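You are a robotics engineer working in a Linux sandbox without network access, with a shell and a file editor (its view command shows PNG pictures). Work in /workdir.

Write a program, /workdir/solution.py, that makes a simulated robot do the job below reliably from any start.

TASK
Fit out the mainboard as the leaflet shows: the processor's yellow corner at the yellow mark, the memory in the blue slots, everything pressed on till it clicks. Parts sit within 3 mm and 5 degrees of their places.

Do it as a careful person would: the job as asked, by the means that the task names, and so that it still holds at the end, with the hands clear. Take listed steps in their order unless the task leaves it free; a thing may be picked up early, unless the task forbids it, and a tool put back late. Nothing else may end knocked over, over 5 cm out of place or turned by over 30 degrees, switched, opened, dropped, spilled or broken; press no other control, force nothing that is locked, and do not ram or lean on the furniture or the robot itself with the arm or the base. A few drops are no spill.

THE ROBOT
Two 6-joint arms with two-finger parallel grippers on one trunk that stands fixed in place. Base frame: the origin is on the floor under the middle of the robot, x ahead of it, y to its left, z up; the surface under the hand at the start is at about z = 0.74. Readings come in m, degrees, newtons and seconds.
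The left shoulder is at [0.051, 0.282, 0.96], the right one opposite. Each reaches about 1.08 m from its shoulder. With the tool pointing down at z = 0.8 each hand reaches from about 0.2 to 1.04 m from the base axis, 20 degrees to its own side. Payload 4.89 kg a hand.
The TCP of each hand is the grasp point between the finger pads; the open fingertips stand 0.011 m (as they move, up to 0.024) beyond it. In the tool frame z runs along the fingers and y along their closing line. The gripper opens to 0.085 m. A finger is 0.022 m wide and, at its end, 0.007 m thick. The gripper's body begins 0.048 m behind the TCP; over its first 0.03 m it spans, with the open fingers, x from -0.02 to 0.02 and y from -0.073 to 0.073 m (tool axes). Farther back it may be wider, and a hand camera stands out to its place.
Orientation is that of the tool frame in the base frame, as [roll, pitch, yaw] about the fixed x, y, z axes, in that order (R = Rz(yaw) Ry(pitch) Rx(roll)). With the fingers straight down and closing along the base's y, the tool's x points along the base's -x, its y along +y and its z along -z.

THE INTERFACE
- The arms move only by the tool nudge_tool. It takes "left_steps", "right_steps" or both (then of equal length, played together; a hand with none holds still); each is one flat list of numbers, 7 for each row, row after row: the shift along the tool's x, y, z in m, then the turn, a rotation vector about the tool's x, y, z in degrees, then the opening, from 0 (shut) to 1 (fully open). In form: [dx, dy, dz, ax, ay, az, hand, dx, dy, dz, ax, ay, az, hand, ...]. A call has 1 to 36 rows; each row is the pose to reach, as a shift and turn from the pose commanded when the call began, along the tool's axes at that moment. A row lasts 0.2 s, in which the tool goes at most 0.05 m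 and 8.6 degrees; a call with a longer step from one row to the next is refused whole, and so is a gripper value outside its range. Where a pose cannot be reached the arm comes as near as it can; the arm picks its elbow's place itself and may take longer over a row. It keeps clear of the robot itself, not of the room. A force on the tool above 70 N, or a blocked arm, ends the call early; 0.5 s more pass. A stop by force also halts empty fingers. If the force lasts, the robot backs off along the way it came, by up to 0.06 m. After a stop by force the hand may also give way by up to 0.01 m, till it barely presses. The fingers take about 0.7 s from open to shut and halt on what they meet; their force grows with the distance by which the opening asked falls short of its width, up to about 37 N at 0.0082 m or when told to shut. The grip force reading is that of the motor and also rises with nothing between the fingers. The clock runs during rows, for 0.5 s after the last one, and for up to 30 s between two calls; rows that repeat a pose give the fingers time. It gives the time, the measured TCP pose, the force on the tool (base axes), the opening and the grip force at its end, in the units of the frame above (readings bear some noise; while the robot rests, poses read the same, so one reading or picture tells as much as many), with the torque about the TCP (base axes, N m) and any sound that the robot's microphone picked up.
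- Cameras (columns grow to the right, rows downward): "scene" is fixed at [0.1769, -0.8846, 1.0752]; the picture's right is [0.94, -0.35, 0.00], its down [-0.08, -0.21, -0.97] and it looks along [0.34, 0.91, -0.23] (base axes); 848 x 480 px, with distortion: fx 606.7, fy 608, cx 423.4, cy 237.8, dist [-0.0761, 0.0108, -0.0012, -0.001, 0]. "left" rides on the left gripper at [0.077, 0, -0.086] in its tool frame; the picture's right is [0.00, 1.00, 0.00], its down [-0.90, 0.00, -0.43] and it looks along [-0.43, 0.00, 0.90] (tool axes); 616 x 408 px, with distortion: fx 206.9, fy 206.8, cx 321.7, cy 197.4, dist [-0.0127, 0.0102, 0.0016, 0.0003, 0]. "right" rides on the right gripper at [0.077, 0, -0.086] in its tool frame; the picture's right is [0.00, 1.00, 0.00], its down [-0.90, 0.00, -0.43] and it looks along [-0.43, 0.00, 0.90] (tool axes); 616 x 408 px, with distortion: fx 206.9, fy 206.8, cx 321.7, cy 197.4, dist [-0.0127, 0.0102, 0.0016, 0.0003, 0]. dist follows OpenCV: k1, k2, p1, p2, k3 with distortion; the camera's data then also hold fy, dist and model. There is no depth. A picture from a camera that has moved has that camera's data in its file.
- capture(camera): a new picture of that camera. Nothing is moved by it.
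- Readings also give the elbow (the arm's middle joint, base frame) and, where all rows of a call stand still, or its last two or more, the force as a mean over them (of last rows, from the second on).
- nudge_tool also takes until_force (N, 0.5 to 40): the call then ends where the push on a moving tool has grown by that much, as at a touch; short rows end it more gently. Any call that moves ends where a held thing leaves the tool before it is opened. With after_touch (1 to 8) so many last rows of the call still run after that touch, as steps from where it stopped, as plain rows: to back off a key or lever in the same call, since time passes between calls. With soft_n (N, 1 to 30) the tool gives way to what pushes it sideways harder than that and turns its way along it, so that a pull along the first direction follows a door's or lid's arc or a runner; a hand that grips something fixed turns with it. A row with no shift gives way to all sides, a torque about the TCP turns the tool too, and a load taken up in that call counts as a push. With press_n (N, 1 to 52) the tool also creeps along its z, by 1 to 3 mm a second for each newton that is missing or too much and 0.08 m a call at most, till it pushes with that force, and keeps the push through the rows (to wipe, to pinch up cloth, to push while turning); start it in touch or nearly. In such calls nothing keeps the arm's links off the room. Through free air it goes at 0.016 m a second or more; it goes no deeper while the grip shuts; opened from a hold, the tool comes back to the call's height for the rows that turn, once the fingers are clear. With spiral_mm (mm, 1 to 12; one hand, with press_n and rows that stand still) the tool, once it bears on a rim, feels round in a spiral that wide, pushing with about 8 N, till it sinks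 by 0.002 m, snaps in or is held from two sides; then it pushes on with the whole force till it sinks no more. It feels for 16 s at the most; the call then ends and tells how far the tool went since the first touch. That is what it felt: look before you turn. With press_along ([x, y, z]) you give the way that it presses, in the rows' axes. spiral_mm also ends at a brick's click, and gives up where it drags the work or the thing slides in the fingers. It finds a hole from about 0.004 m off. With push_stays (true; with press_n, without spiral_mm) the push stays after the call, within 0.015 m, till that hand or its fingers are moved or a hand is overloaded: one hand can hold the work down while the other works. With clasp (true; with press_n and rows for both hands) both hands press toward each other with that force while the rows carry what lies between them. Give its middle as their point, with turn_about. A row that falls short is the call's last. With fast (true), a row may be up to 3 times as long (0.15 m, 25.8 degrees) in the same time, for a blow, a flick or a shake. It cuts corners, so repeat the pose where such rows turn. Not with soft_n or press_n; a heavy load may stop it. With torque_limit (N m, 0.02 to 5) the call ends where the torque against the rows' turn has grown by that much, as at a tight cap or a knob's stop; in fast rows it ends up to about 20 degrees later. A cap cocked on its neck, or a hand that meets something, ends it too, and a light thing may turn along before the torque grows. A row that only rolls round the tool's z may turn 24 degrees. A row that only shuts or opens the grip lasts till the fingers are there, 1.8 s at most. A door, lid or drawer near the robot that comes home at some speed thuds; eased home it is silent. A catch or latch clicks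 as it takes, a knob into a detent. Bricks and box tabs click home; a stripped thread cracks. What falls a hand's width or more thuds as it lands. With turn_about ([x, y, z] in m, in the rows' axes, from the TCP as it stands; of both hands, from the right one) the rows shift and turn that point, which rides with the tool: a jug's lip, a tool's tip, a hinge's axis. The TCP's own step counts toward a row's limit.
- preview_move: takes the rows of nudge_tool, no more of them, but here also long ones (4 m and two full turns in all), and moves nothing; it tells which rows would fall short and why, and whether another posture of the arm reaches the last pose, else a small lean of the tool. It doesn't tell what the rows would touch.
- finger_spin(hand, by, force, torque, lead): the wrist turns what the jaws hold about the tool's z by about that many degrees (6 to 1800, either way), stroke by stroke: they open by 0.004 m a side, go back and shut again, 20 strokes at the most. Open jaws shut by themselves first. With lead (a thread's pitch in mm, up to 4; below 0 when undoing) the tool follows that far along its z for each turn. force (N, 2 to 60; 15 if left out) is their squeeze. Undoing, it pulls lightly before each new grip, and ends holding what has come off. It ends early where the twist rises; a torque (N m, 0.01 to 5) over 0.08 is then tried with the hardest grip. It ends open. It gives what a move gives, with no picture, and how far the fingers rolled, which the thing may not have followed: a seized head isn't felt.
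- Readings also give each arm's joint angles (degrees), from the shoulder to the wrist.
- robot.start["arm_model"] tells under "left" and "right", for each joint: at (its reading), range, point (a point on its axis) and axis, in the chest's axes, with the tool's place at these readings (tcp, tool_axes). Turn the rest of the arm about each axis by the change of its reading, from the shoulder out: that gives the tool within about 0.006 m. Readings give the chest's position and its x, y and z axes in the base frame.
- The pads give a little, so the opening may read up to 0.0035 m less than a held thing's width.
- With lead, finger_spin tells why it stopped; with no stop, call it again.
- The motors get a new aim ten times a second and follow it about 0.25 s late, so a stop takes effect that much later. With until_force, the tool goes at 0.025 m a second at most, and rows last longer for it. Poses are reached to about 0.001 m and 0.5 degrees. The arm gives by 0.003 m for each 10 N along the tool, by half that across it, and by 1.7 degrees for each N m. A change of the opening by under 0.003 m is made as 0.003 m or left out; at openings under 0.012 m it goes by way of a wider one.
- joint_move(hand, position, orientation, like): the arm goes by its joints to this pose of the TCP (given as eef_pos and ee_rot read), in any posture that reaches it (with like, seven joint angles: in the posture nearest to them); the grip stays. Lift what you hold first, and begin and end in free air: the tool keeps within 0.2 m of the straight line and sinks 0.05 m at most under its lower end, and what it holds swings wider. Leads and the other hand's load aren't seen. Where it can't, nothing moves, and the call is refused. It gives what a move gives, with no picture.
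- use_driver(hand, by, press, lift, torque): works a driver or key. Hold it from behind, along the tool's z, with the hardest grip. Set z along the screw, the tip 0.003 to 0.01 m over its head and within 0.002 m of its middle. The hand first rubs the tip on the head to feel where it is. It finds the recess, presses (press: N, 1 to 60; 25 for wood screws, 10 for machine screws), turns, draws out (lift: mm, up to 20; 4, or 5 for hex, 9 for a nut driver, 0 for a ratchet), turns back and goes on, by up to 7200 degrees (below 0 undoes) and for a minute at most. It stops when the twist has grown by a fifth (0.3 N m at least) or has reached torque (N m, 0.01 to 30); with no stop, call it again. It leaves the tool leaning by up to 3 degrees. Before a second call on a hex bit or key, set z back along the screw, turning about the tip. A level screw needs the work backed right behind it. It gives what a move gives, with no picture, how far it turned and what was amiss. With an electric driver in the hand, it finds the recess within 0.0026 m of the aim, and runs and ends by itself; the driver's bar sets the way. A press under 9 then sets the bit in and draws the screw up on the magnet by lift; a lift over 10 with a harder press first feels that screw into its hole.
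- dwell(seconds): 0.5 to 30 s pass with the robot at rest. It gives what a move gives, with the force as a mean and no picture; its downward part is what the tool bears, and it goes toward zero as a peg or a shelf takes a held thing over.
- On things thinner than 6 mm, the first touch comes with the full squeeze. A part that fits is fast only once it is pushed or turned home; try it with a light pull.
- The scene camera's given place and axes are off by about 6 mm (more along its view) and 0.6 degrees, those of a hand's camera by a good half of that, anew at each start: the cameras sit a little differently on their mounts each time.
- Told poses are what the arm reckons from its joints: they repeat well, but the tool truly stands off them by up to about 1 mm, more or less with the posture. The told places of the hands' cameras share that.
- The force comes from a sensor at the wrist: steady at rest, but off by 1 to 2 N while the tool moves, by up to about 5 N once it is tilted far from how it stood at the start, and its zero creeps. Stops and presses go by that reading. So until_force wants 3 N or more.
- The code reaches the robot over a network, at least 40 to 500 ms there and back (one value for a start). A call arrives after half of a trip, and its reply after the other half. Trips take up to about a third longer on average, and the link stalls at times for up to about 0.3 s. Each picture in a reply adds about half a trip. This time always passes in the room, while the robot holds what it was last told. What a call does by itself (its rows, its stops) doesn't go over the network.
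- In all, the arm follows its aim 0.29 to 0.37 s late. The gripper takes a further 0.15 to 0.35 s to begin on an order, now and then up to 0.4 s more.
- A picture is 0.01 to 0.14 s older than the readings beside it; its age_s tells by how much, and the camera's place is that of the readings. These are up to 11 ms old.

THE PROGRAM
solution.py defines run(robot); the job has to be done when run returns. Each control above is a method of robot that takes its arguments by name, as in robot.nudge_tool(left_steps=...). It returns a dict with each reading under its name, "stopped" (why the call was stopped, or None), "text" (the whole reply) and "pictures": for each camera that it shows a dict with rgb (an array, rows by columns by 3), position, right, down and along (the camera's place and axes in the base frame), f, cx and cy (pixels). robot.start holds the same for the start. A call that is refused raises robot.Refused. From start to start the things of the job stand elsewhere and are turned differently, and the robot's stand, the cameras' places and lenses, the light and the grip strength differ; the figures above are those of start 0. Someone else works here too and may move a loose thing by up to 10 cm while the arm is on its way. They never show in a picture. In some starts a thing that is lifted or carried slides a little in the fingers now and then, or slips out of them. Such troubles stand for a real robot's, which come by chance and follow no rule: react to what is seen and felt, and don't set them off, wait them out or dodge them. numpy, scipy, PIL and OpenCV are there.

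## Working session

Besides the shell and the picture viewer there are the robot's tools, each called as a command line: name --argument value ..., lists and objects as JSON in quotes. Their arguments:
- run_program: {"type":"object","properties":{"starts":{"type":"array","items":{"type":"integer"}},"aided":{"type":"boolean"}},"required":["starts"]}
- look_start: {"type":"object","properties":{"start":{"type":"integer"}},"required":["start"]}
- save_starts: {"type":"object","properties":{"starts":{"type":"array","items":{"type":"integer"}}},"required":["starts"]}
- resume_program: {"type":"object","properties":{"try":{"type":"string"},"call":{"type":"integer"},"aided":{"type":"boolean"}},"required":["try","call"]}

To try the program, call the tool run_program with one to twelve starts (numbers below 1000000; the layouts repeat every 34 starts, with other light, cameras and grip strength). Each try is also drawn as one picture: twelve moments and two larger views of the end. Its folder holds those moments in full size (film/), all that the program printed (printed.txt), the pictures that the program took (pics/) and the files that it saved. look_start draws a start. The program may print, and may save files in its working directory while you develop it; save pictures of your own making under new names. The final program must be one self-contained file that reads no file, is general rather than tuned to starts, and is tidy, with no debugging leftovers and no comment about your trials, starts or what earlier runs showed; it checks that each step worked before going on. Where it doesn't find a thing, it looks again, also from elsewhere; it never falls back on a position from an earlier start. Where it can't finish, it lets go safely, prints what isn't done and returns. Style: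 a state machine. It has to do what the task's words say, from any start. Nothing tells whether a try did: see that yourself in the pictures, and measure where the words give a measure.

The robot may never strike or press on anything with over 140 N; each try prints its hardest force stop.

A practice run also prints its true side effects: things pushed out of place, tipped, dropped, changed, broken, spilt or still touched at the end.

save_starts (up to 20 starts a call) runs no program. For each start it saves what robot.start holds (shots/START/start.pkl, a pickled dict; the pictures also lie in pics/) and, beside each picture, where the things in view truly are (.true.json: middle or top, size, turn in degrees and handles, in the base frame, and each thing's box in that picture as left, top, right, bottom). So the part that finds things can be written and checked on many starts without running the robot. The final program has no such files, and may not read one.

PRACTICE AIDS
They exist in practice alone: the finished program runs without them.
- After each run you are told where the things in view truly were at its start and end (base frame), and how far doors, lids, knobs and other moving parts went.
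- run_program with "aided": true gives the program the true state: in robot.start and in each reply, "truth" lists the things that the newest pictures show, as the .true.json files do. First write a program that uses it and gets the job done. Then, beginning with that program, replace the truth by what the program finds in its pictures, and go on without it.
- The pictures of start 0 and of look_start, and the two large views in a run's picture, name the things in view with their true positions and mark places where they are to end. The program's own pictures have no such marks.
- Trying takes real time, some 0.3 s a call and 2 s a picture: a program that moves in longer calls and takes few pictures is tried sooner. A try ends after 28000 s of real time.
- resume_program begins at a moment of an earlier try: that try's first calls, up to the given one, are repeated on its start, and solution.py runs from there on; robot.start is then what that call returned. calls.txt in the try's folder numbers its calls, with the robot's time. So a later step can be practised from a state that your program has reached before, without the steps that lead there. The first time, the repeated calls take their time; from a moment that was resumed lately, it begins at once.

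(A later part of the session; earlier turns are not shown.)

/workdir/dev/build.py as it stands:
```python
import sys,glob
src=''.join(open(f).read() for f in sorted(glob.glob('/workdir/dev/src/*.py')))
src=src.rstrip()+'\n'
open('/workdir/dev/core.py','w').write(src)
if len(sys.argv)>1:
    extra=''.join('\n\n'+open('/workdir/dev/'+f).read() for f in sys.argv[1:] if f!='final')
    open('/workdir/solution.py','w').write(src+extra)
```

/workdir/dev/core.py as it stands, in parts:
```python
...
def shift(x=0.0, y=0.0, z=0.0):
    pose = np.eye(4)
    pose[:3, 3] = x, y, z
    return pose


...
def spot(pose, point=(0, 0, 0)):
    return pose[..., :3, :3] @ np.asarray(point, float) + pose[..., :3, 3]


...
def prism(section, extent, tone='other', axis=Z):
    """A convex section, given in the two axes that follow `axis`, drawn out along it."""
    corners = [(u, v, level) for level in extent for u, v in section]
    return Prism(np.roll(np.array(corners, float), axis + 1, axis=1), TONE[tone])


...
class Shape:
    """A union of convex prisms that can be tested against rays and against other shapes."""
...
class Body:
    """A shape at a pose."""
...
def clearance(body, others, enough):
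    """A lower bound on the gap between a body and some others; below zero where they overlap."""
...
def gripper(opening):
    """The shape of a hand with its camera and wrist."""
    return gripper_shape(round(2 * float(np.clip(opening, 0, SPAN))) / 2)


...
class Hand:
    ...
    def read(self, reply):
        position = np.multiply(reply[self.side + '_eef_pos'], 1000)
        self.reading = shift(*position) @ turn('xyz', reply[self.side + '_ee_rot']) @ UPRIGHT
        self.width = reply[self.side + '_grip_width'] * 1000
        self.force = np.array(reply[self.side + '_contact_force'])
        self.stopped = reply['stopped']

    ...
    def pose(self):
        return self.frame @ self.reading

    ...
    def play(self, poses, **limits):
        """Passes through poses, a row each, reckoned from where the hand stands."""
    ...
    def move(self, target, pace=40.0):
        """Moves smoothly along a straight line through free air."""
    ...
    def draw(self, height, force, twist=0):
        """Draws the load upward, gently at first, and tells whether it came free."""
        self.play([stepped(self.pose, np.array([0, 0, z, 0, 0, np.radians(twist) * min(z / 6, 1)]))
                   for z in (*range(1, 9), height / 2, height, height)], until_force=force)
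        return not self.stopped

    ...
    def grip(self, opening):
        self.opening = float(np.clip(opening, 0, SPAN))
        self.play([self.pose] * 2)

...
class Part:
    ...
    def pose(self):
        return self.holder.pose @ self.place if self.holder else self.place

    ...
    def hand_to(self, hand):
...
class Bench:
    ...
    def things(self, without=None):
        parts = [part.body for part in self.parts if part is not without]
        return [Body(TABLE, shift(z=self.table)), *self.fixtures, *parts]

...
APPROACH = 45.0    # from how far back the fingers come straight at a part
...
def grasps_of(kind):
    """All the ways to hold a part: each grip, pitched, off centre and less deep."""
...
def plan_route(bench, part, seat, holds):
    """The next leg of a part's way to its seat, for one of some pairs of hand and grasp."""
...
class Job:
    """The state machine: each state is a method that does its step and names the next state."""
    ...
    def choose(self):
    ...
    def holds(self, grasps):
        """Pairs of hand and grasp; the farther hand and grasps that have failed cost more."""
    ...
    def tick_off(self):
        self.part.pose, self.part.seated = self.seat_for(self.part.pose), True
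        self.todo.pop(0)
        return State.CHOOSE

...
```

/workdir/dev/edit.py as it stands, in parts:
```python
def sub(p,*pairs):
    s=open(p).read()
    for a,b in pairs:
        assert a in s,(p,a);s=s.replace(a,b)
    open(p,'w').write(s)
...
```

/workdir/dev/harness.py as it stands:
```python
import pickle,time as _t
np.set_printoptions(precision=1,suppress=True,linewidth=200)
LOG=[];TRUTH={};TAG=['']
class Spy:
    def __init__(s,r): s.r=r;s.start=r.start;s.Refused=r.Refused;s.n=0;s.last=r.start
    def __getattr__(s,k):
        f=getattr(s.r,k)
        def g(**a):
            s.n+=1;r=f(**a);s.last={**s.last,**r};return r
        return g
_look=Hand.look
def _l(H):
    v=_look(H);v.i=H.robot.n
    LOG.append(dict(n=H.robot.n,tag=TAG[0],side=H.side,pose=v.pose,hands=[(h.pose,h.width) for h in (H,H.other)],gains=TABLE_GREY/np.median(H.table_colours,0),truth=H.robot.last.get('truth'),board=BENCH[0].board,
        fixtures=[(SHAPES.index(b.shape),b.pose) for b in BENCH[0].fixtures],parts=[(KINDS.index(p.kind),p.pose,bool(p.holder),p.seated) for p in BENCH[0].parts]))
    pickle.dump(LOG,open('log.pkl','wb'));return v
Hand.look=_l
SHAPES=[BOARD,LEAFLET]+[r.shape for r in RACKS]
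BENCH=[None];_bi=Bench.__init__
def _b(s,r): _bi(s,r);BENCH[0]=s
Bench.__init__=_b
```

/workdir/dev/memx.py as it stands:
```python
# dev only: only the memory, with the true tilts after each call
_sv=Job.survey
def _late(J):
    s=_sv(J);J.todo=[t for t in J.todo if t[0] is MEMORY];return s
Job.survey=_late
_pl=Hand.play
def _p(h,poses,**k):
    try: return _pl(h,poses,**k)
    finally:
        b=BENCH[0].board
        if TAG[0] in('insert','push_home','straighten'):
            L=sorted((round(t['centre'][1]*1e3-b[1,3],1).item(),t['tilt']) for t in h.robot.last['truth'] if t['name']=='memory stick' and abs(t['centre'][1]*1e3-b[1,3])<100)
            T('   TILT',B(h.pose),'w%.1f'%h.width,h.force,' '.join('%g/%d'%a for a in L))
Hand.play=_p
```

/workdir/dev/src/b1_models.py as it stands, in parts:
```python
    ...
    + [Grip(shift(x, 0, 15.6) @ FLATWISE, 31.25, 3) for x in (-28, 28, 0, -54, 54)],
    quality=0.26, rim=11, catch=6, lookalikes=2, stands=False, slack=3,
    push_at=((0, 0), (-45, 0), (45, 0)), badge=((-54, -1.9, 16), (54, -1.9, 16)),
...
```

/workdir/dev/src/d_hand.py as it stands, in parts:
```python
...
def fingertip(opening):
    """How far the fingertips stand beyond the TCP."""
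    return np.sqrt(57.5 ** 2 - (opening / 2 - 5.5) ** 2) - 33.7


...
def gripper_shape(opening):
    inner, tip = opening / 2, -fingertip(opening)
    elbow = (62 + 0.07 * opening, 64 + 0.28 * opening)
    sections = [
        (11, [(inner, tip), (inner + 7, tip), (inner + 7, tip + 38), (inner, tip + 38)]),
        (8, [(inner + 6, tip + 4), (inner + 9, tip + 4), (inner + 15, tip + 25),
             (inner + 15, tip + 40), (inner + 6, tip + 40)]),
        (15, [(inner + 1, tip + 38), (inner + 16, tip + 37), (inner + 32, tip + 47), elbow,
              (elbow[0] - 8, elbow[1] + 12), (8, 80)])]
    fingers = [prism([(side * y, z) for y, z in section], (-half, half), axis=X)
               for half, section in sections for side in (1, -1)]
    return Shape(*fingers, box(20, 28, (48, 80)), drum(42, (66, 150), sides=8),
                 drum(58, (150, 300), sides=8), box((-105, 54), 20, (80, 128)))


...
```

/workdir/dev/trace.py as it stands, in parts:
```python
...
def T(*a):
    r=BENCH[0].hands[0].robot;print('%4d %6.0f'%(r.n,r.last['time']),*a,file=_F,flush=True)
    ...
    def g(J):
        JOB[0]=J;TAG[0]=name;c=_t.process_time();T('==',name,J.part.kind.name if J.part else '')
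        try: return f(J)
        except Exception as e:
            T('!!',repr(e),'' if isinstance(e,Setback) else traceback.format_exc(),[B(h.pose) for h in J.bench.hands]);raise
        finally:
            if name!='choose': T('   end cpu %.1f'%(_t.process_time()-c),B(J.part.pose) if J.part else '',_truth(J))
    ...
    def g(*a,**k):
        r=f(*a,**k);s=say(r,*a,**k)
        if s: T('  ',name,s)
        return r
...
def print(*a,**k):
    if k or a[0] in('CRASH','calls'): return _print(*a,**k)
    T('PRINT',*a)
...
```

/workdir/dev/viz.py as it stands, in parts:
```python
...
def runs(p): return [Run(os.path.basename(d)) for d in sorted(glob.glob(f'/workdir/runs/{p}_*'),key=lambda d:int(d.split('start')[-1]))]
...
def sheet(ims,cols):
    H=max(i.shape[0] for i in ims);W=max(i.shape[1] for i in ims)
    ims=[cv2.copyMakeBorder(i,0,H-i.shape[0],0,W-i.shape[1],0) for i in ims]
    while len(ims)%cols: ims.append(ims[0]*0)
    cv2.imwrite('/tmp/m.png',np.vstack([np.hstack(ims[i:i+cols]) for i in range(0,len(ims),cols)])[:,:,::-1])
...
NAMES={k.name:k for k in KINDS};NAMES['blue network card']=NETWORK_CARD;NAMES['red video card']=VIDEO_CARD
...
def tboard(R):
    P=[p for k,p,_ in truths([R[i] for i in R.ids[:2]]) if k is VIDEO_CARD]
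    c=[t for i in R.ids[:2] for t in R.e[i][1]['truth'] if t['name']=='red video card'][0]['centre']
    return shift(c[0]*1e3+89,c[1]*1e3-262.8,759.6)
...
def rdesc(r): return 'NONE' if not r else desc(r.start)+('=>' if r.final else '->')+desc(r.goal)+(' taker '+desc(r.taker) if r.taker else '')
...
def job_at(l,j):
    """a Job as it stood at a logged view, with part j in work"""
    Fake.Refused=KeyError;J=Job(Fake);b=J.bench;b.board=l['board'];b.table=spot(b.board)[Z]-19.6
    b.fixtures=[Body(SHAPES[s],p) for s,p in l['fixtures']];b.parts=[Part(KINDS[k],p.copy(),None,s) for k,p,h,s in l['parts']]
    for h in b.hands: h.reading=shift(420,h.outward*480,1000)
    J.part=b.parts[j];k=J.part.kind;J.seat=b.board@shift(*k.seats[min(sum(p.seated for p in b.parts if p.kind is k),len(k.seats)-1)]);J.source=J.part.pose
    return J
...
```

```bash
cd /workdir/dev; cat > tilts.py <<'EOF'
from viz import *
import sys
for p in sys.argv[1:]:
  for R in runs(p):
    try: b=tboard(R)
    except Exception: continue
    last={}
    for l in R.log:
        for t in l['truth'] or []:
            k=NAMES.get(t['name'])
            if not k: continue
            c=np.array(t['centre'])*1e3-spot(b)
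            for i,s in enumerate(k.seats):
                d=c-s-k.shape.middle
                if norm(d)<7: last[k.name[:6]+k.name[-2:],i]=(t['tilt'],round(norm(d[:2]),1).item())
    print(p,R.name,len(last),' '.join('%s%d:%d/%g'%(*k,*v) for k,v in last.items() if v[0]>2 or v[1]>1.8))
EOF
cat py; ./py <<'EOF'
import sys;sys.argv=['','018','019','020','021','022'];exec(open('tilts.py').read())
EOF
```

```text
#!/bin/bash
rm -f /tmp/m.png; cd /workdir/dev; python3 build.py; (echo "from viz import *"; cat) > _tmp.py; OMP_NUM_THREADS=1 OPENBLAS_NUM_THREADS=1 python3 _tmp.py "$@"
018 35 11 push pin2:3/0.9
018 49 12 
018 55 12 
018 60 13 memoryck0:4/0.9 memoryck2:14/2.9
018 61 16 
018 66 13 memoryck0:5/0.9
019 45 5 
019 50 6 memoryck2:5/1.1
019 51 4 memoryck2:3/1.1
019 52 6 memoryck2:8/2.1
019 83 6 memoryck2:9/2.1
019 89 6 memoryck2:8/2.1
020 85 15 memoryck2:8/2.1
020 107 15 memoryck0:3/0.9 memoryck2:9/2.1
020 108 17 memoryck0:7/0.9 memoryck2:6/1.1
020 111 15 memoryck0:5/0.9 memoryck2:8/2.1
020 114 17 push pin3:3/0.6 memoryck0:4/0.9 memoryck2:3/1.1
020 121 16 memoryck0:7/0.9 memoryck2:5/1.1
020 127 16 memoryck2:8/2.1
020 130 0 
021 105 15 memoryck0:6/0.9 memoryck2:9/2.1
021 124 0 
021 128 16 memoryck0:3/0.1 memoryck2:7/1.1
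021 130 14 memoryck0:4/0.9 memoryck2:8/2.1
021 131 15 memoryck0:7/1.9 memoryck2:7/1.1 coin cll0:180/0.2
021 132 13 
021 133 16 memoryck2:9/2.1
021 135 15 memoryck0:6/0.9 memoryck2:9/2.1 coin cll0:180/0.2
022 140 15 memoryck0:4/0.9 memoryck2:9/2.1
022 141 15 memoryck0:7/1.9 memoryck2:5/1.1
022 142 15 memoryck1:9/2.1 memoryck2:7/2.1
022 143 15 memoryck0:4/0.9 memoryck2:9/2.1
022 144 15 push pin0:3/0.6 memoryck0:7/1.9 memoryck2:7/1.1
022 145 15 memoryck1:3/1.1 memoryck2:7/2.1
022 146 15 memoryck0:4/0.9 memoryck2:7/2.1
022 147 13 memoryck2:6/1.1
022 148 16 push pin0:3/0.6 memoryck0:6/1.9 memoryck2:7/2.1
022 149 17 memoryck0:4/0.9 memoryck2:6/1.1
022 192 15 memoryck0:4/0.9 memoryck2:7/1.1
022 196 15 memoryck0:5/0.9 memoryck2:8/2.1
```

```bash
cd /workdir/dev; cat > memy.py <<'EOF'
_lg=Job.let_go;CNT=[0]
def _l(hand,opening,distance=APPROACH):
    if hand.load:
        CNT[0]+=1;hand.load.hand_to(None);w=hand.width;home=hand.pose;r=hand.robot
        st=lambda:[(round(t['centre'][2]*1e3),t['tilt']) for t in sorted(r.last['truth'],key=lambda t:abs(t['centre'][1]*1e3-hand.pose[1,3])) if t['name']=='memory stick' and abs(t['centre'][1]*1e3-hand.pose[1,3])<30]
        for d in [(0.3,0.8,1.3),(1.3,1.0,0.6,1.7),(1.9,2.3,2.7),(1.4,1.2,1.0,0.8)][CNT[0]-1]:
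            f0=r.last[hand.side+'_gripper_force'];hand.grip(w+d);f1=r.last[hand.side+'_gripper_force'];w1=hand.width;txt=r.last['text']
            hand.play([shift(z=z)@home for z in (1,2,3,4,5,5,5)],until_force=12)
            T('  STRAT %.1f w%.1f->%.1f grip %.1f->%.1f y%.1f dz%.1f'%(d,w,w1,f0,f1,spot(inv(BENCH[0].board)@hand.pose)[1],hand.pose[2,3]-home[2,3]),hand.force,bool(hand.stopped),st(),[l for l in txt.splitlines() if 'open' in l or 'wider' in l][:1])
            hand.move(home);hand.grip(0)
        opening=w+1.2
    _lg(hand,opening,distance)
Job.let_go=staticmethod(_l)
EOF
python3 build.py harness.py trace.py memx.py memy.py
```

```text
(no output)
```

run_program --starts '[141,144]' --aided true

```text
start 141: the program ran to its end; ended at 892 s after 493 calls; force stops 0; side effects: mb memory1 is still touched; picture: runs/025_start141/film.png
truly, at the start (base frame, m): processor middle [0.516, -0.306, 0.756], turned -92.0 degrees; processor heat sink middle [0.787, -0.285, 0.758], turned 108.0 degrees; coin cell middle [0.509, -0.359, 0.756], turned -96.0 degrees; push pin middle [0.623, -0.425, 0.762], turned -90.0 degrees; push pin middle [0.663, -0.425, 0.762], turned -90.0 degrees; push pin middle [0.703, -0.425, 0.762], turned -90.0 degrees; push pin middle [0.743, -0.425, 0.762], turned -90.0 degrees; cooler fan middle [0.902, -0.356, 0.747], turned -53.0 degrees; memory stick middle [0.723, 0.219, 0.76], turned -90.0 degrees; memory stick middle [0.723, 0.183, 0.76], turned -90.0 degrees; memory stick middle [0.723, 0.147, 0.76], turned -90.0 degrees; memory stick middle [0.723, 0.111, 0.76], turned -90.0 degrees; red video card middle [0.574, 0.173, 0.784], turned -90.0 degrees; blue network card middle [0.516, 0.185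, 0.784], turned -90.0 degrees; security module middle [0.518, 0.097, 0.757], turned -90.0 degrees; narrow heat sink middle [0.835, 0.009, 0.752], turned -61.0 degrees
truly, at the end (base frame, m): processor middle [0.516, -0.306, 0.756], turned -92.0 degrees; processor heat sink middle [0.787, -0.285, 0.758], turned 108.0 degrees; coin cell middle [0.509, -0.359, 0.756], turned -96.0 degrees; push pin middle [0.623, -0.425, 0.762], turned -90.0 degrees; push pin middle [0.663, -0.425, 0.762], turned -90.0 degrees; push pin middle [0.703, -0.425, 0.762], turned -90.0 degrees; push pin middle [0.743, -0.425, 0.762], turned -90.0 degrees; cooler fan middle [0.902, -0.356, 0.747], turned -53.0 degrees; memory stick middle [0.644, -0.199, 0.864], turned -90.0 degrees; memory stick middle [0.705, -0.018, 0.778], turned -90.0 degrees; memory stick middle [0.705, -0.181, 0.778], turned -90.0 degrees; memory stick middle [0.705, -0.162, 0.778], turned -90.0 degrees; red video card middle [0.574, 0.173, 0.784], turned -90.0 degrees; blue network card middle [0.516, 0.185, 0.784], turned -90.0 degrees; security module middle [0.518, 0.097, 0.757], turned -90.0 degrees; narrow heat sink middle [0.835, 0.009, 0.752], turned -61.0 degrees
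CRASH IndexError('list index out of range')
calls 488 time 885.5

start 144: the program ran to its end; ended at 396 s after 217 calls; force stops 0; side effects: none; picture: runs/025_start144/film.png
truly, at the start (base frame, m): processor middle [0.408, -0.204, 0.756], turned -79.0 degrees; processor heat sink middle [0.52, -0.197, 0.758], turned -91.0 degrees; coin cell middle [0.412, -0.256, 0.756], turned -86.0 degrees; push pin middle [0.523, -0.325, 0.762], turned -90.0 degrees; push pin middle [0.563, -0.325, 0.762], turned -90.0 degrees; push pin middle [0.603, -0.325, 0.762], turned -90.0 degrees; push pin middle [0.643, -0.325, 0.762], turned -90.0 degrees; cooler fan middle [0.632, -0.186, 0.747], turned 163.0 degrees; memory stick middle [0.623, 0.319, 0.76], turned -90.0 degrees; memory stick middle [0.623, 0.283, 0.76], turned -90.0 degrees; memory stick middle [0.623, 0.247, 0.76], turned -90.0 degrees; memory stick middle [0.623, 0.211, 0.76], turned -90.0 degrees; red video card middle [0.474, 0.273, 0.784], turned -90.0 degrees; blue network card middle [0.416, 0.285, 0.784], turned -90.0 degrees; security module middle [0.418, 0.197, 0.757], turned -90.0 degrees; narrow heat sink middle [0.386, -0.015, 0.752], turned 40.0 degrees
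truly, at the end (base frame, m): processor middle [0.408, -0.204, 0.756], turned -79.0 degrees; processor heat sink middle [0.52, -0.197, 0.758], turned -91.0 degrees; coin cell middle [0.412, -0.256, 0.756], turned -86.0 degrees; push pin middle [0.523, -0.325, 0.762], turned -90.0 degrees; push pin middle [0.563, -0.325, 0.762], turned -90.0 degrees; push pin middle [0.603, -0.325, 0.762], turned -90.0 degrees; push pin middle [0.643, -0.325, 0.762], turned -90.0 degrees; cooler fan middle [0.632, -0.186, 0.747], turned 163.0 degrees; memory stick middle [0.605, 0.102, 0.779], turned -90.0 degrees; memory stick middle [0.605, 0.082, 0.778], turned -90.0 degrees; memory stick middle [0.605, -0.081, 0.778], turned -90.0 degrees; memory stick middle [0.605, -0.062, 0.778], turned -90.0 degrees; red video card middle [0.474, 0.273, 0.784], turned -90.0 degrees; blue network card middle [0.416, 0.285, 0.784], turned -90.0 degrees; security module middle [0.418, 0.197, 0.757], turned -90.0 degrees; narrow heat sink middle [0.386, -0.015, 0.752], turned 40.0 degrees
calls 213 time 389.5
```

```bash
cd /workdir/dev; for s in 141 144; do echo $s; grep -E "ENDTILT|STRAT" ../runs/025_start$s/trace.txt | ./sh | cut -c1-200; done
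```

```text
141
85 STRAT 0.3 w3.6->3.6 grip 39.4->5.6 y-72.4 dz2.0 [-0.2 -0.9 -5.3] False [(778, 0)] []
89 STRAT 0.8 w3.6->3.6 grip 38.7->5.0 y-72.7 dz2.2 [-2.9 0. -4.3] False [(778, 0)] []
93 STRAT 1.3 w3.6->3.6 grip 39.8->1.0 y-72.8 dz3.4 [-0.6 -0.3 1.2] True [(778, 1)] []
121 STRAT 1.3 w3.6->4.0 grip 39.2->1.4 y-91.3 dz4.0 [-0.8 0.1 0.9] True [(778, 0), (778, 1)] []
125 STRAT 1.0 w3.6->3.6 grip 39.3->5.3 y-91.5 dz5.4 [ 0.2 -0.6 0.4] True [(778, 1), (778, 1)] []
129 STRAT 0.6 w3.6->3.6 grip 39.6->5.9 y-91.4 dz4.6 [-0.1 -0.3 1.2] True [(778, 1), (778, 1)] []
133 STRAT 1.7 w3.6->3.6 grip 39.6->1.1 y-91.4 dz5.2 [-0.9 0. 0.4] False [(778, 1), (778, 1)] []
164 STRAT 1.9 w3.6->5.9 grip 39.7->0.0 y71.3 dz5.9 [-0.1 -0.9 0.9] False [(778, 0)] []
168 STRAT 2.3 w3.6->5.3 grip 39.9->0.1 y71.3 dz4.6 [ 0. -0.1 0.7] False [(778, 0)] []
172 STRAT 2.7 w3.6->7.3 grip 39.3->0.1 y72.0 dz4.3 [ 0.2 -0.4 0.1] False [(778, 1)] []
323 STRAT 1.4 w3.6->3.6 grip 40.0->1.6 y90.8 dz3.7 [ 0.2 -0.2 0.4] False [(781, 3), (778, 3)] []
327 STRAT 1.2 w3.6->3.6 grip 39.4->1.5 y90.9 dz4.3 [ 0. -0.5 0.5] True [(781, 3), (778, 3)] []
331 STRAT 1.0 w3.6->3.6 grip 39.3->5.1 y90.9 dz3.7 [-0.2 -0.2 -1.8] False [(783, 1), (778, 3)] []
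335 STRAT 0.8 w3.6->3.6 grip 39.7->5.2 y91.3 dz0.4 [ 0.1 -0.4 -0.2] True [(783, 2), (778, 3)] []
493 ENDTILT 17 []
144
83 STRAT 0.3 w3.5->3.5 grip 23.6->5.4 y-72.6 dz3.4 [ 2.5 0.3 -4.1] False [(778, 1)] []
87 STRAT 0.8 w3.5->3.5 grip 24.2->2.4 y-73.2 dz0.1 [-0.1 0.3 -0.2] True [(778, 0)] []
91 STRAT 1.3 w3.5->3.5 grip 23.2->2.1 y-72.9 dz3.7 [-0.4 0.2 -0.8] True [(778, 0)] []
119 STRAT 1.3 w3.5->3.5 grip 23.9->2.5 y-91.4 dz4.9 [-0.1 0.4 -1.2] True [(778, 1), (778, 0)] []
123 STRAT 1.0 w3.5->3.5 grip 23.8->2.1 y-92.7 dz2.9 [-0.5 -0.2 -1. ] True [(778, 3), (778, 0)] []
127 STRAT 0.6 w3.5->3.5 grip 23.5->4.6 y-91.7 dz3.7 [-1. 0.3 -6.6] False [(778, 0), (778, 0)] []
131 STRAT 1.7 w3.5->4.7 grip 24.2->0.1 y-92.0 dz4.8 [-0.3 0.2 -0.6] False [(778, 1), (778, 0)] []
159 STRAT 1.9 w3.5->4.7 grip 24.0->0.1 y71.4 dz4.3 [ 0.2 0.4 -1. ] False [(778, 0)] []
163 STRAT 2.3 w3.5->5.9 grip 23.8->0.2 y71.4 dz5.8 [-0.5 0.7 -0.7] False [(778, 1)] []
167 STRAT 2.7 w3.5->5.1 grip 23.7->0.1 y71.9 dz4.5 [-0.8 0.4 -1. ] False [(778, 0)] []
193 STRAT 1.4 w3.5->3.5 grip 23.5->2.4 y90.7 dz4.5 [-0.4 0.6 -1.2] True [(779, 0), (778, 0)] []
197 STRAT 1.2 w3.5->3.5 grip 23.7->2.9 y90.5 dz4.2 [-0.8 0.4 -0.9] True [(779, 0), (778, 0)] []
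201 STRAT 1.0 w3.5->3.5 grip 23.8->2.2 y90.5 dz3.7 [-0.5 0. -0.8] True [(779, 0), (778, 0)] []
205 STRAT 0.8 w3.5->3.5 grip 23.5->2.2 y90.4 dz4.5 [-0.5 0.3 -0.6] True [(779, 0), (778, 0)] []
217 ENDTILT 16 []
```

```bash
cd /workdir/dev; ./rg 025_start141 185 330 "TILT|grip|search \[|== |end" | cut -c1-150 | head -30; ./py <<'EOF'
C=[]
for p in ('019','020','021','022'):
  for R in runs(p):
    for i,(f,l) in R.e.items():
        if l['tag'] in('measure','hand_over'):
            P,w=l['hands'][1];e=spot(inv(P),spot(l['pose']))+[0,0,15]
            if norm(e)<230: C.append((abs(e[0])/norm(e)-norm(e)/1000,R,i,e,w))
C.sort(key=lambda c:-c[0]);ims=[]
for s,R,i,e,w in C[:3]:
    v=R[i];P=v.l['hands'][1][0];print(R.name,i,e,w)
    ims.append(draw(v,[Body(gripper(w),P)],spot(P,(0,0,-5)),35,480))
R=Run('022_start141');v=R.tag('pick')[10];P,w=v.l['hands'][0];print(w)
ims.append(draw(v,[Body(gripper(w),P)],spot(P,(0,0,-5)),40,480))
ims.append(draw(v,[],spot(P,(0,0,-5)),40,480))
sheet(ims,3)
EOF
```

```text
185 refine [59.8 309.1 -16.3 y-0.1 t0.0] q0.35 moved 0.0 0.0
186 feel l 45 5N -> False [60.0 309.2 25.8 y-0.2 t0.3] w25.1 c 3
188 draw True [59.7 308.7 55.5 y-0.2 t0.3] w3.6
188 plan_route l(w3.6 o7 y-0 t0 c1.6+0.0)=>l(w3.6 o7 y-0 t0 c1.6+0.0)
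191 !! Setback('it slipped out of the fingers') ['[42.1 91.4 71.2 y0.3 t0.5]', '[-241.9 -390.3 240.2 y0.2 t0.4]']
194 feel l 25 9N -> False [42.5 90.7 141.3 y0.3 t0.5] w5.9 c 3
200 fit_at [45.4 91.8 0.2 y0.2 t0.1] q0.07 moved 7.7 0.3
241 fit_at [42.1 92.3 12.0 y0.4 t42.8] q0.37 moved 0.8 4.1
241 weighed 0.33
241 plan_route NONE
241 plan_fetch NONE
244 feel r 32 5N -> False [-39.5 86.6 47.9 y0.2 t0.1] w0.0 c 0
246 feel r 59 9N -> True [-34.7 86.2 47.7 y0.1 t0.1] w0.0 c 0
248 feel r 54 9N -> True [-34.6 85.9 48.4 y0.1 t0.5] w0.0 c 0
250 feel r 54 9N -> True [-33.3 86.0 49.4 y0.2 t0.1] w0.0 c 0
251 !! Setback('the fingers could not get around it') ['[-242.7 569.3 240.4 y-0.1 t0.3]', '[-36.5 86.0 51.5 y0.2 t0.1]']
254 feel r 25 9N -> False [-36.6 86.3 121.4 y0.2 t0.1] w5.9 c 0
260 fit_at [43.2 94.1 10.9 y1.9 t51.8] q0.05 moved 3.1 9.1
300 fit_at [55.5 94.9 6.4 y5.9 t28.3] q0.36 moved 0.5 0.3
300 weighed 0.34
300 plan_route r(w3.4 o10 y6 t28 c4.1+10.8)=>r(w3.4 o6 y-0 t0 c0.0+10.8)
302 refine [55.5 94.8 6.3 y5.9 t28.3] q0.17 moved 0.2 0.1
303 feel r 45 5N -> False [121.1 82.9 41.2 y6.0 t28.4] w9.9 c 0
305 draw True [121.1 82.8 70.8 y6.0 t28.4] w3.6
312 fit_in_hand change [ 0.5 0.5 -0.3 -0.5 -0.2 0. ] q0.35
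312 plan_route r(w3.6 o7 y0 t0 c0.0+0.0)=>r(w3.6 o7 y0 t0 c0.0+0.0)
318 feel r 28 9N -> True [105.1 90.9 46.5 y0.2 t0.5] w3.6 c 0
319 feel r 12 14N -> True [105.3 90.9 44.5 y0.3 t0.4] w3.6 c 0
320 feel r 15 21N -> True [105.3 90.9 44.4 y0.3 t0.3] w3.6 c 0
321 feel r 20 28N -> True [105.3 91.0 44.4 y0.3 t0.4] w3.6 c 0
127 324 [-185.66    4.7   -39.46] 8.7
83 533 [-176.32   -1.3    54.1 ] 15.9
133 813 [-172.95   -1.46   60.95] 16.1
25.1
```

View /tmp/m.png

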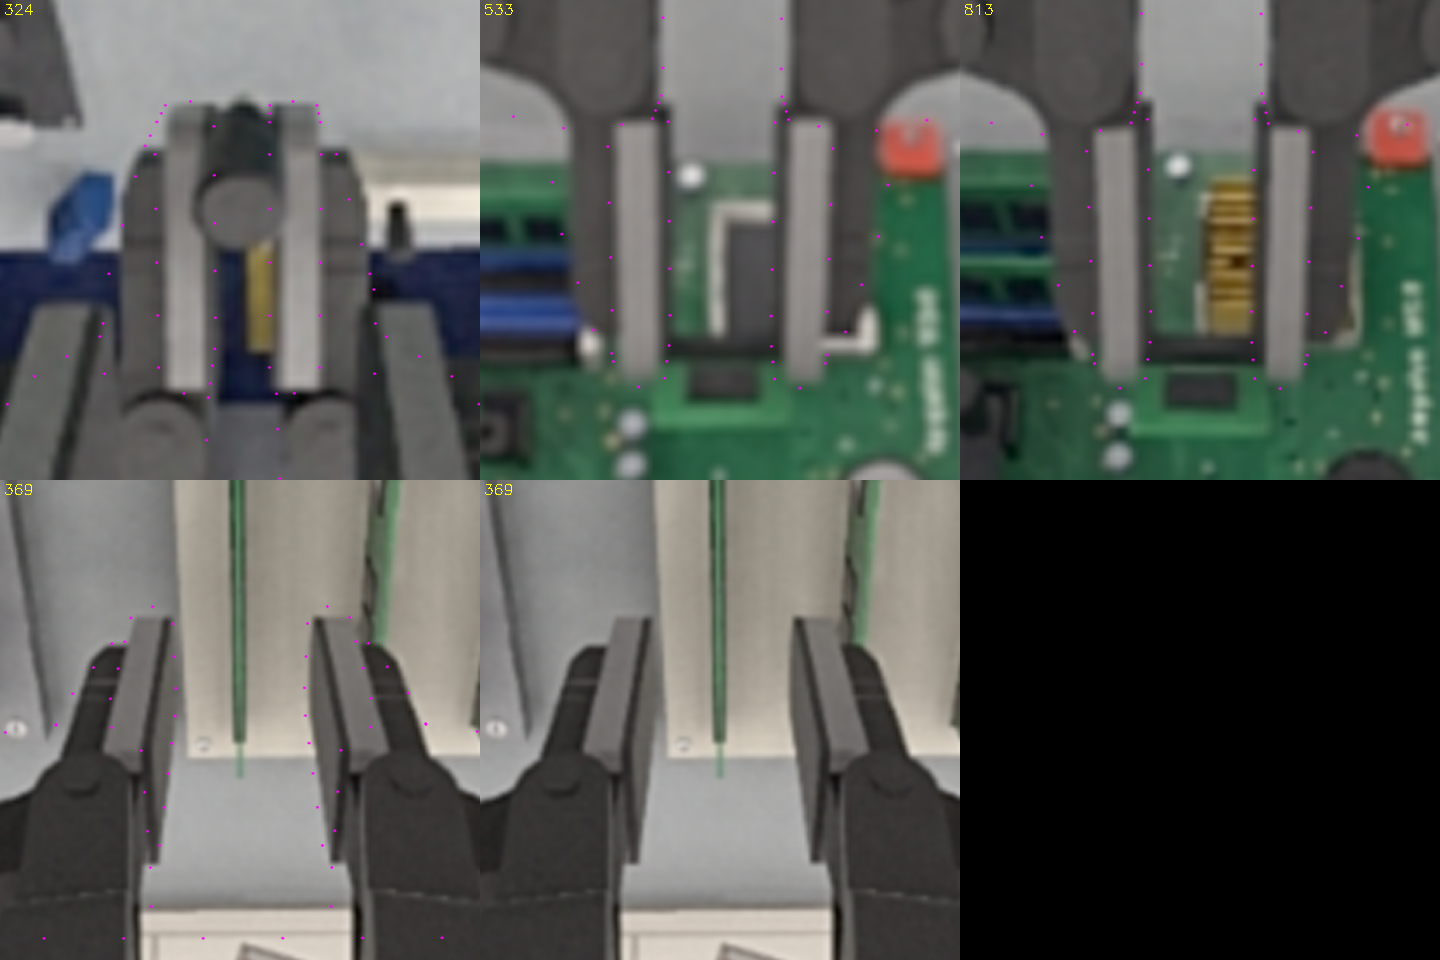

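```bash
cd /workdir/dev; python3 - <<'EOF'
from edit import *
sub('src/d_hand.py',("""        (8, [(inner + 6, tip + 4), (inner + 9, tip + 4), (inner + 15, tip + 25),
             (inner + 15, tip + 40), (inner + 6, tip + 40)]),""","""        (8, [(inner + 6, tip + 5.5), (inner + 11.5, tip + 5.5), (inner + 14, tip + 12),
             (inner + 15, tip + 40), (inner + 6, tip + 40)]),"""))
sub('src/b1_models.py',("stands=False, slack=3,","stands=False, slack=1.3,"))
EOF
./py <<'EOF'
import re
def hull(w):
    i,t=w/2,-fingertip(w);sec=[(i+6,t+5.5),(i+11.5,t+5.5),(i+32,t+47),(i+6,t+47)]
    return Shape(*[prism([(s*y,z) for y,z in sec],(-8,8),axis=X) for s in(1,-1)])
R=Run('022_start141');l=[l for l in R.log if l['tag']=='locate'][0];J=job_at(l,0);b=J.bench
for k,p in list(J.todo):
    J.choose();r=plan_route(b,J.part,J.seat,J.holds(grasps_of(k)));o=b.things(J.part);out=[]
    for s in (r.start,r.goal):
        at=s.pose@s.grasp.hold
        if s is r.goal and not k.sunken: at=shift(z=-k.catch)@at
        out+=[clearance(Body(g(w),at),o,9) for w in(s.grasp.width,s.opening) for g in(gripper,hull)]
    top=k.shape.corners[:,2].max();print('%-12s'%k.name[:12],rdesc(r),'x%.0f depth %.1f'%(r.start.grasp.hold[0,3],top-spot(r.start.grasp.hold,(0,0,-fingertip(r.start.grasp.width)))[2]),np.array(out).round(1))
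    J.part.pose=r.goal.pose;J.tick_off()
EOF
```

```text
processor    r(w38 o60 y-0 t0 c0.0+0.0)=>r(w38 o46 y0 t0 c0.1+0.0) x0 depth 8.8 [6.6 9.  8.8 8.6 2.6 8.2 3.8 9. ]
processor he r(w58 o80 y19 t0 c0.0+0.0)=>r(w58 o72 y0 t0 c0.0+0.0) x0 depth 21.0 [9 9 9 9 9 9 9 9]
push pin     r(w12 o34 y0 t0 c0.0+0.0)=>r(w12 o20 y30 t0 c0.1+0.0) x0 depth 12.6 [9.  9.  9.  9.  2.  7.6 4.  9. ]
push pin     r(w12 o34 y0 t0 c0.0+0.0)=>r(w12 o20 y-30 t0 c0.1+0.0) x0 depth 12.6 [9.  9.  9.  9.  2.  7.6 4.  9. ]
push pin     r(w12 o34 y0 t0 c0.0+0.0)=>r(w12 o20 y-30 t0 c0.1+0.0) x0 depth 12.6 [9.  9.  9.  9.  2.  7.6 4.  9. ]
push pin     r(w12 o34 y0 t0 c0.0+0.0)=>r(w12 o20 y30 t0 c0.1+0.0) x0 depth 12.6 [9.  9.  9.  9.  2.  7.6 4.  9. ]
cooler fan   r(w60 o82 y37 t0 c0.1+0.0)=>r(w60 o74 y0 t0 c0.0+0.0) x0 depth 13.1 [2.  7.5 8.8 9.  2.  7.5 8.  9. ]
square heat  r(w36 o58 y-51 t0 c0.2+0.0)=>r(w36 o44 y0 t0 c0.5+0.0) x0 depth 12.0 [6.  9.  9.  9.  2.5 6.  1.5 7. ]Traceback (most recent call last):
  File "/workdir/dev/_tmp.py", line 10, in <module>
    at=s.pose@s.grasp.hold
       ^^^^^^
AttributeError: 'NoneType' object has no attribute 'pose'
```

```bash
cd /workdir/dev; cat > nom.py <<'EOF'
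def hull(w):
    i,t=w/2,-fingertip(w);sec=[(i+6,t+5.5),(i+11.5,t+5.5),(i+32,t+47),(i+6,t+47)]
    return Shape(*[prism([(s*y,z) for y,z in sec],(-8,8),axis=X) for s in(1,-1)])
def nom(d,skip=0):
  R=Run(d);l=[l for l in R.log if l['tag']=='locate'][0];J=job_at(l,0);b=J.bench
  for n,(k,p) in enumerate(list(J.todo)):
    J.choose()
    if n>=skip:
        r=plan_route(b,J.part,J.seat,J.holds(grasps_of(k)));o=b.things(J.part);out=[]
        for s in (r.start,r.goal):
            if not s: continue
            at=s.pose@s.grasp.hold
            if s is r.goal and not k.sunken: at=shift(z=-k.catch)@at
            out+=[clearance(Body(g(w),at),o,9) for w in(s.grasp.width,s.opening) for g in(gripper,hull)]
        top=k.shape.corners[:,2].max();print('%-12s'%k.name[:12],Bd(J,J.part.pose),rdesc(r),'x%.0f depth %.1f'%(r.start.grasp.hold[0,3],top-spot(r.start.grasp.hold,(0,0,-fingertip(r.start.grasp.width)))[2]),np.array(out).round(1))
    J.tick_off()
EOF
./py <<'EOF'
exec(open('nom.py').read());nom('022_start141',8)
EOF
```

```text
narrow heat  [172.1 98.7 -7.6 y0.0 t180.0] l(w14 o36 y-61 t0 c1.1+0.0)->- x-0 depth 1.0 [ 1.  -2.9  2.4 -2.1]
narrow heat  [-161.1 -28.4 -7.6 y-163.9 t0.0] r(w14 o21 y-74 t0 c1.2+0.4)=>r(w14 o20 y90 t0 c1.0+0.4) x-0 depth 13.0 [ 6.5  0.6  5.4 -2.8  5.2  0.5  3.3  0.1]
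memory stick [60.1 200.5 0.0 y-0.0 t0.0] l(w3 o25 y-0 t0 c0.0+0.0)=>l(w3 o5 y0 t0 c1.1+0.0) x0 depth 13.2 [9.  9.  8.6 6.7 9.  9.  9.  9. ]
memory stick [60.1 236.5 0.0 y-0.0 t0.0] l(w3 o25 y-0 t0 c0.0+0.0)=>l(w3 o5 y0 t0 c1.4+0.0) x0 depth 13.2 [9.  9.  8.6 6.7 2.6 1.2 2.1 0.6]
memory stick [60.1 272.5 0.0 y-0.0 t0.0] l(w3 o25 y-0 t0 c0.0+0.0)=>l(w3 o5 y0 t0 c0.1+0.0) x0 depth 13.2 [9.  9.  8.6 6.7 9.  9.  9.  9. ]
memory stick [60.1 308.5 0.0 y-0.0 t0.0] l(w3 o25 y-0 t0 c0.0+0.0)=>l(w3 o5 y0 t0 c1.1+0.0) x0 depth 13.2 [ 9.   9.   9.   9.  -1.6 -1.6 -1.6 -1.6]
security mod [-145.4 186.0 -2.6 y-0.1 t0.0] l(w18 o31 y-0 t0 c0.6+0.0)=>l(w18 o24 y0 t0 c0.5+0.0) x0 depth 14.0 [5.  5.8 3.3 0.4 9.  9.  8.6 9. ]
coin cell    [-150.0 -271.6 -4.0 y-0.1 t0.0] r(w20 o42 y-0 t0 c0.0+0.0)=>r(w20 o26 y0 t0 c0.8+0.0) x0 depth 7.1 [ 4.3  9.   9.   9.   2.1  0.   2.4 -2.5]
network card [-146.5 275.3 24.4 y-0.1 t0.0] l(w2 o24 y90 t0 c0.7+0.0)=>l(w2 o13 y90 t0 c0.8+0.0) x0 depth 43.0 [9 9 9 9 9 9 9 9]
video card   [-88.6 263.8 24.4 y-0.1 t0.0] l(w13 o35 y90 t0 c0.7+0.0)=>l(w13 o23 y90 t0 c1.0+0.0) x-6 depth 41.0 [9.  9.  9.  9.  9.  9.  9.  6.3]
```

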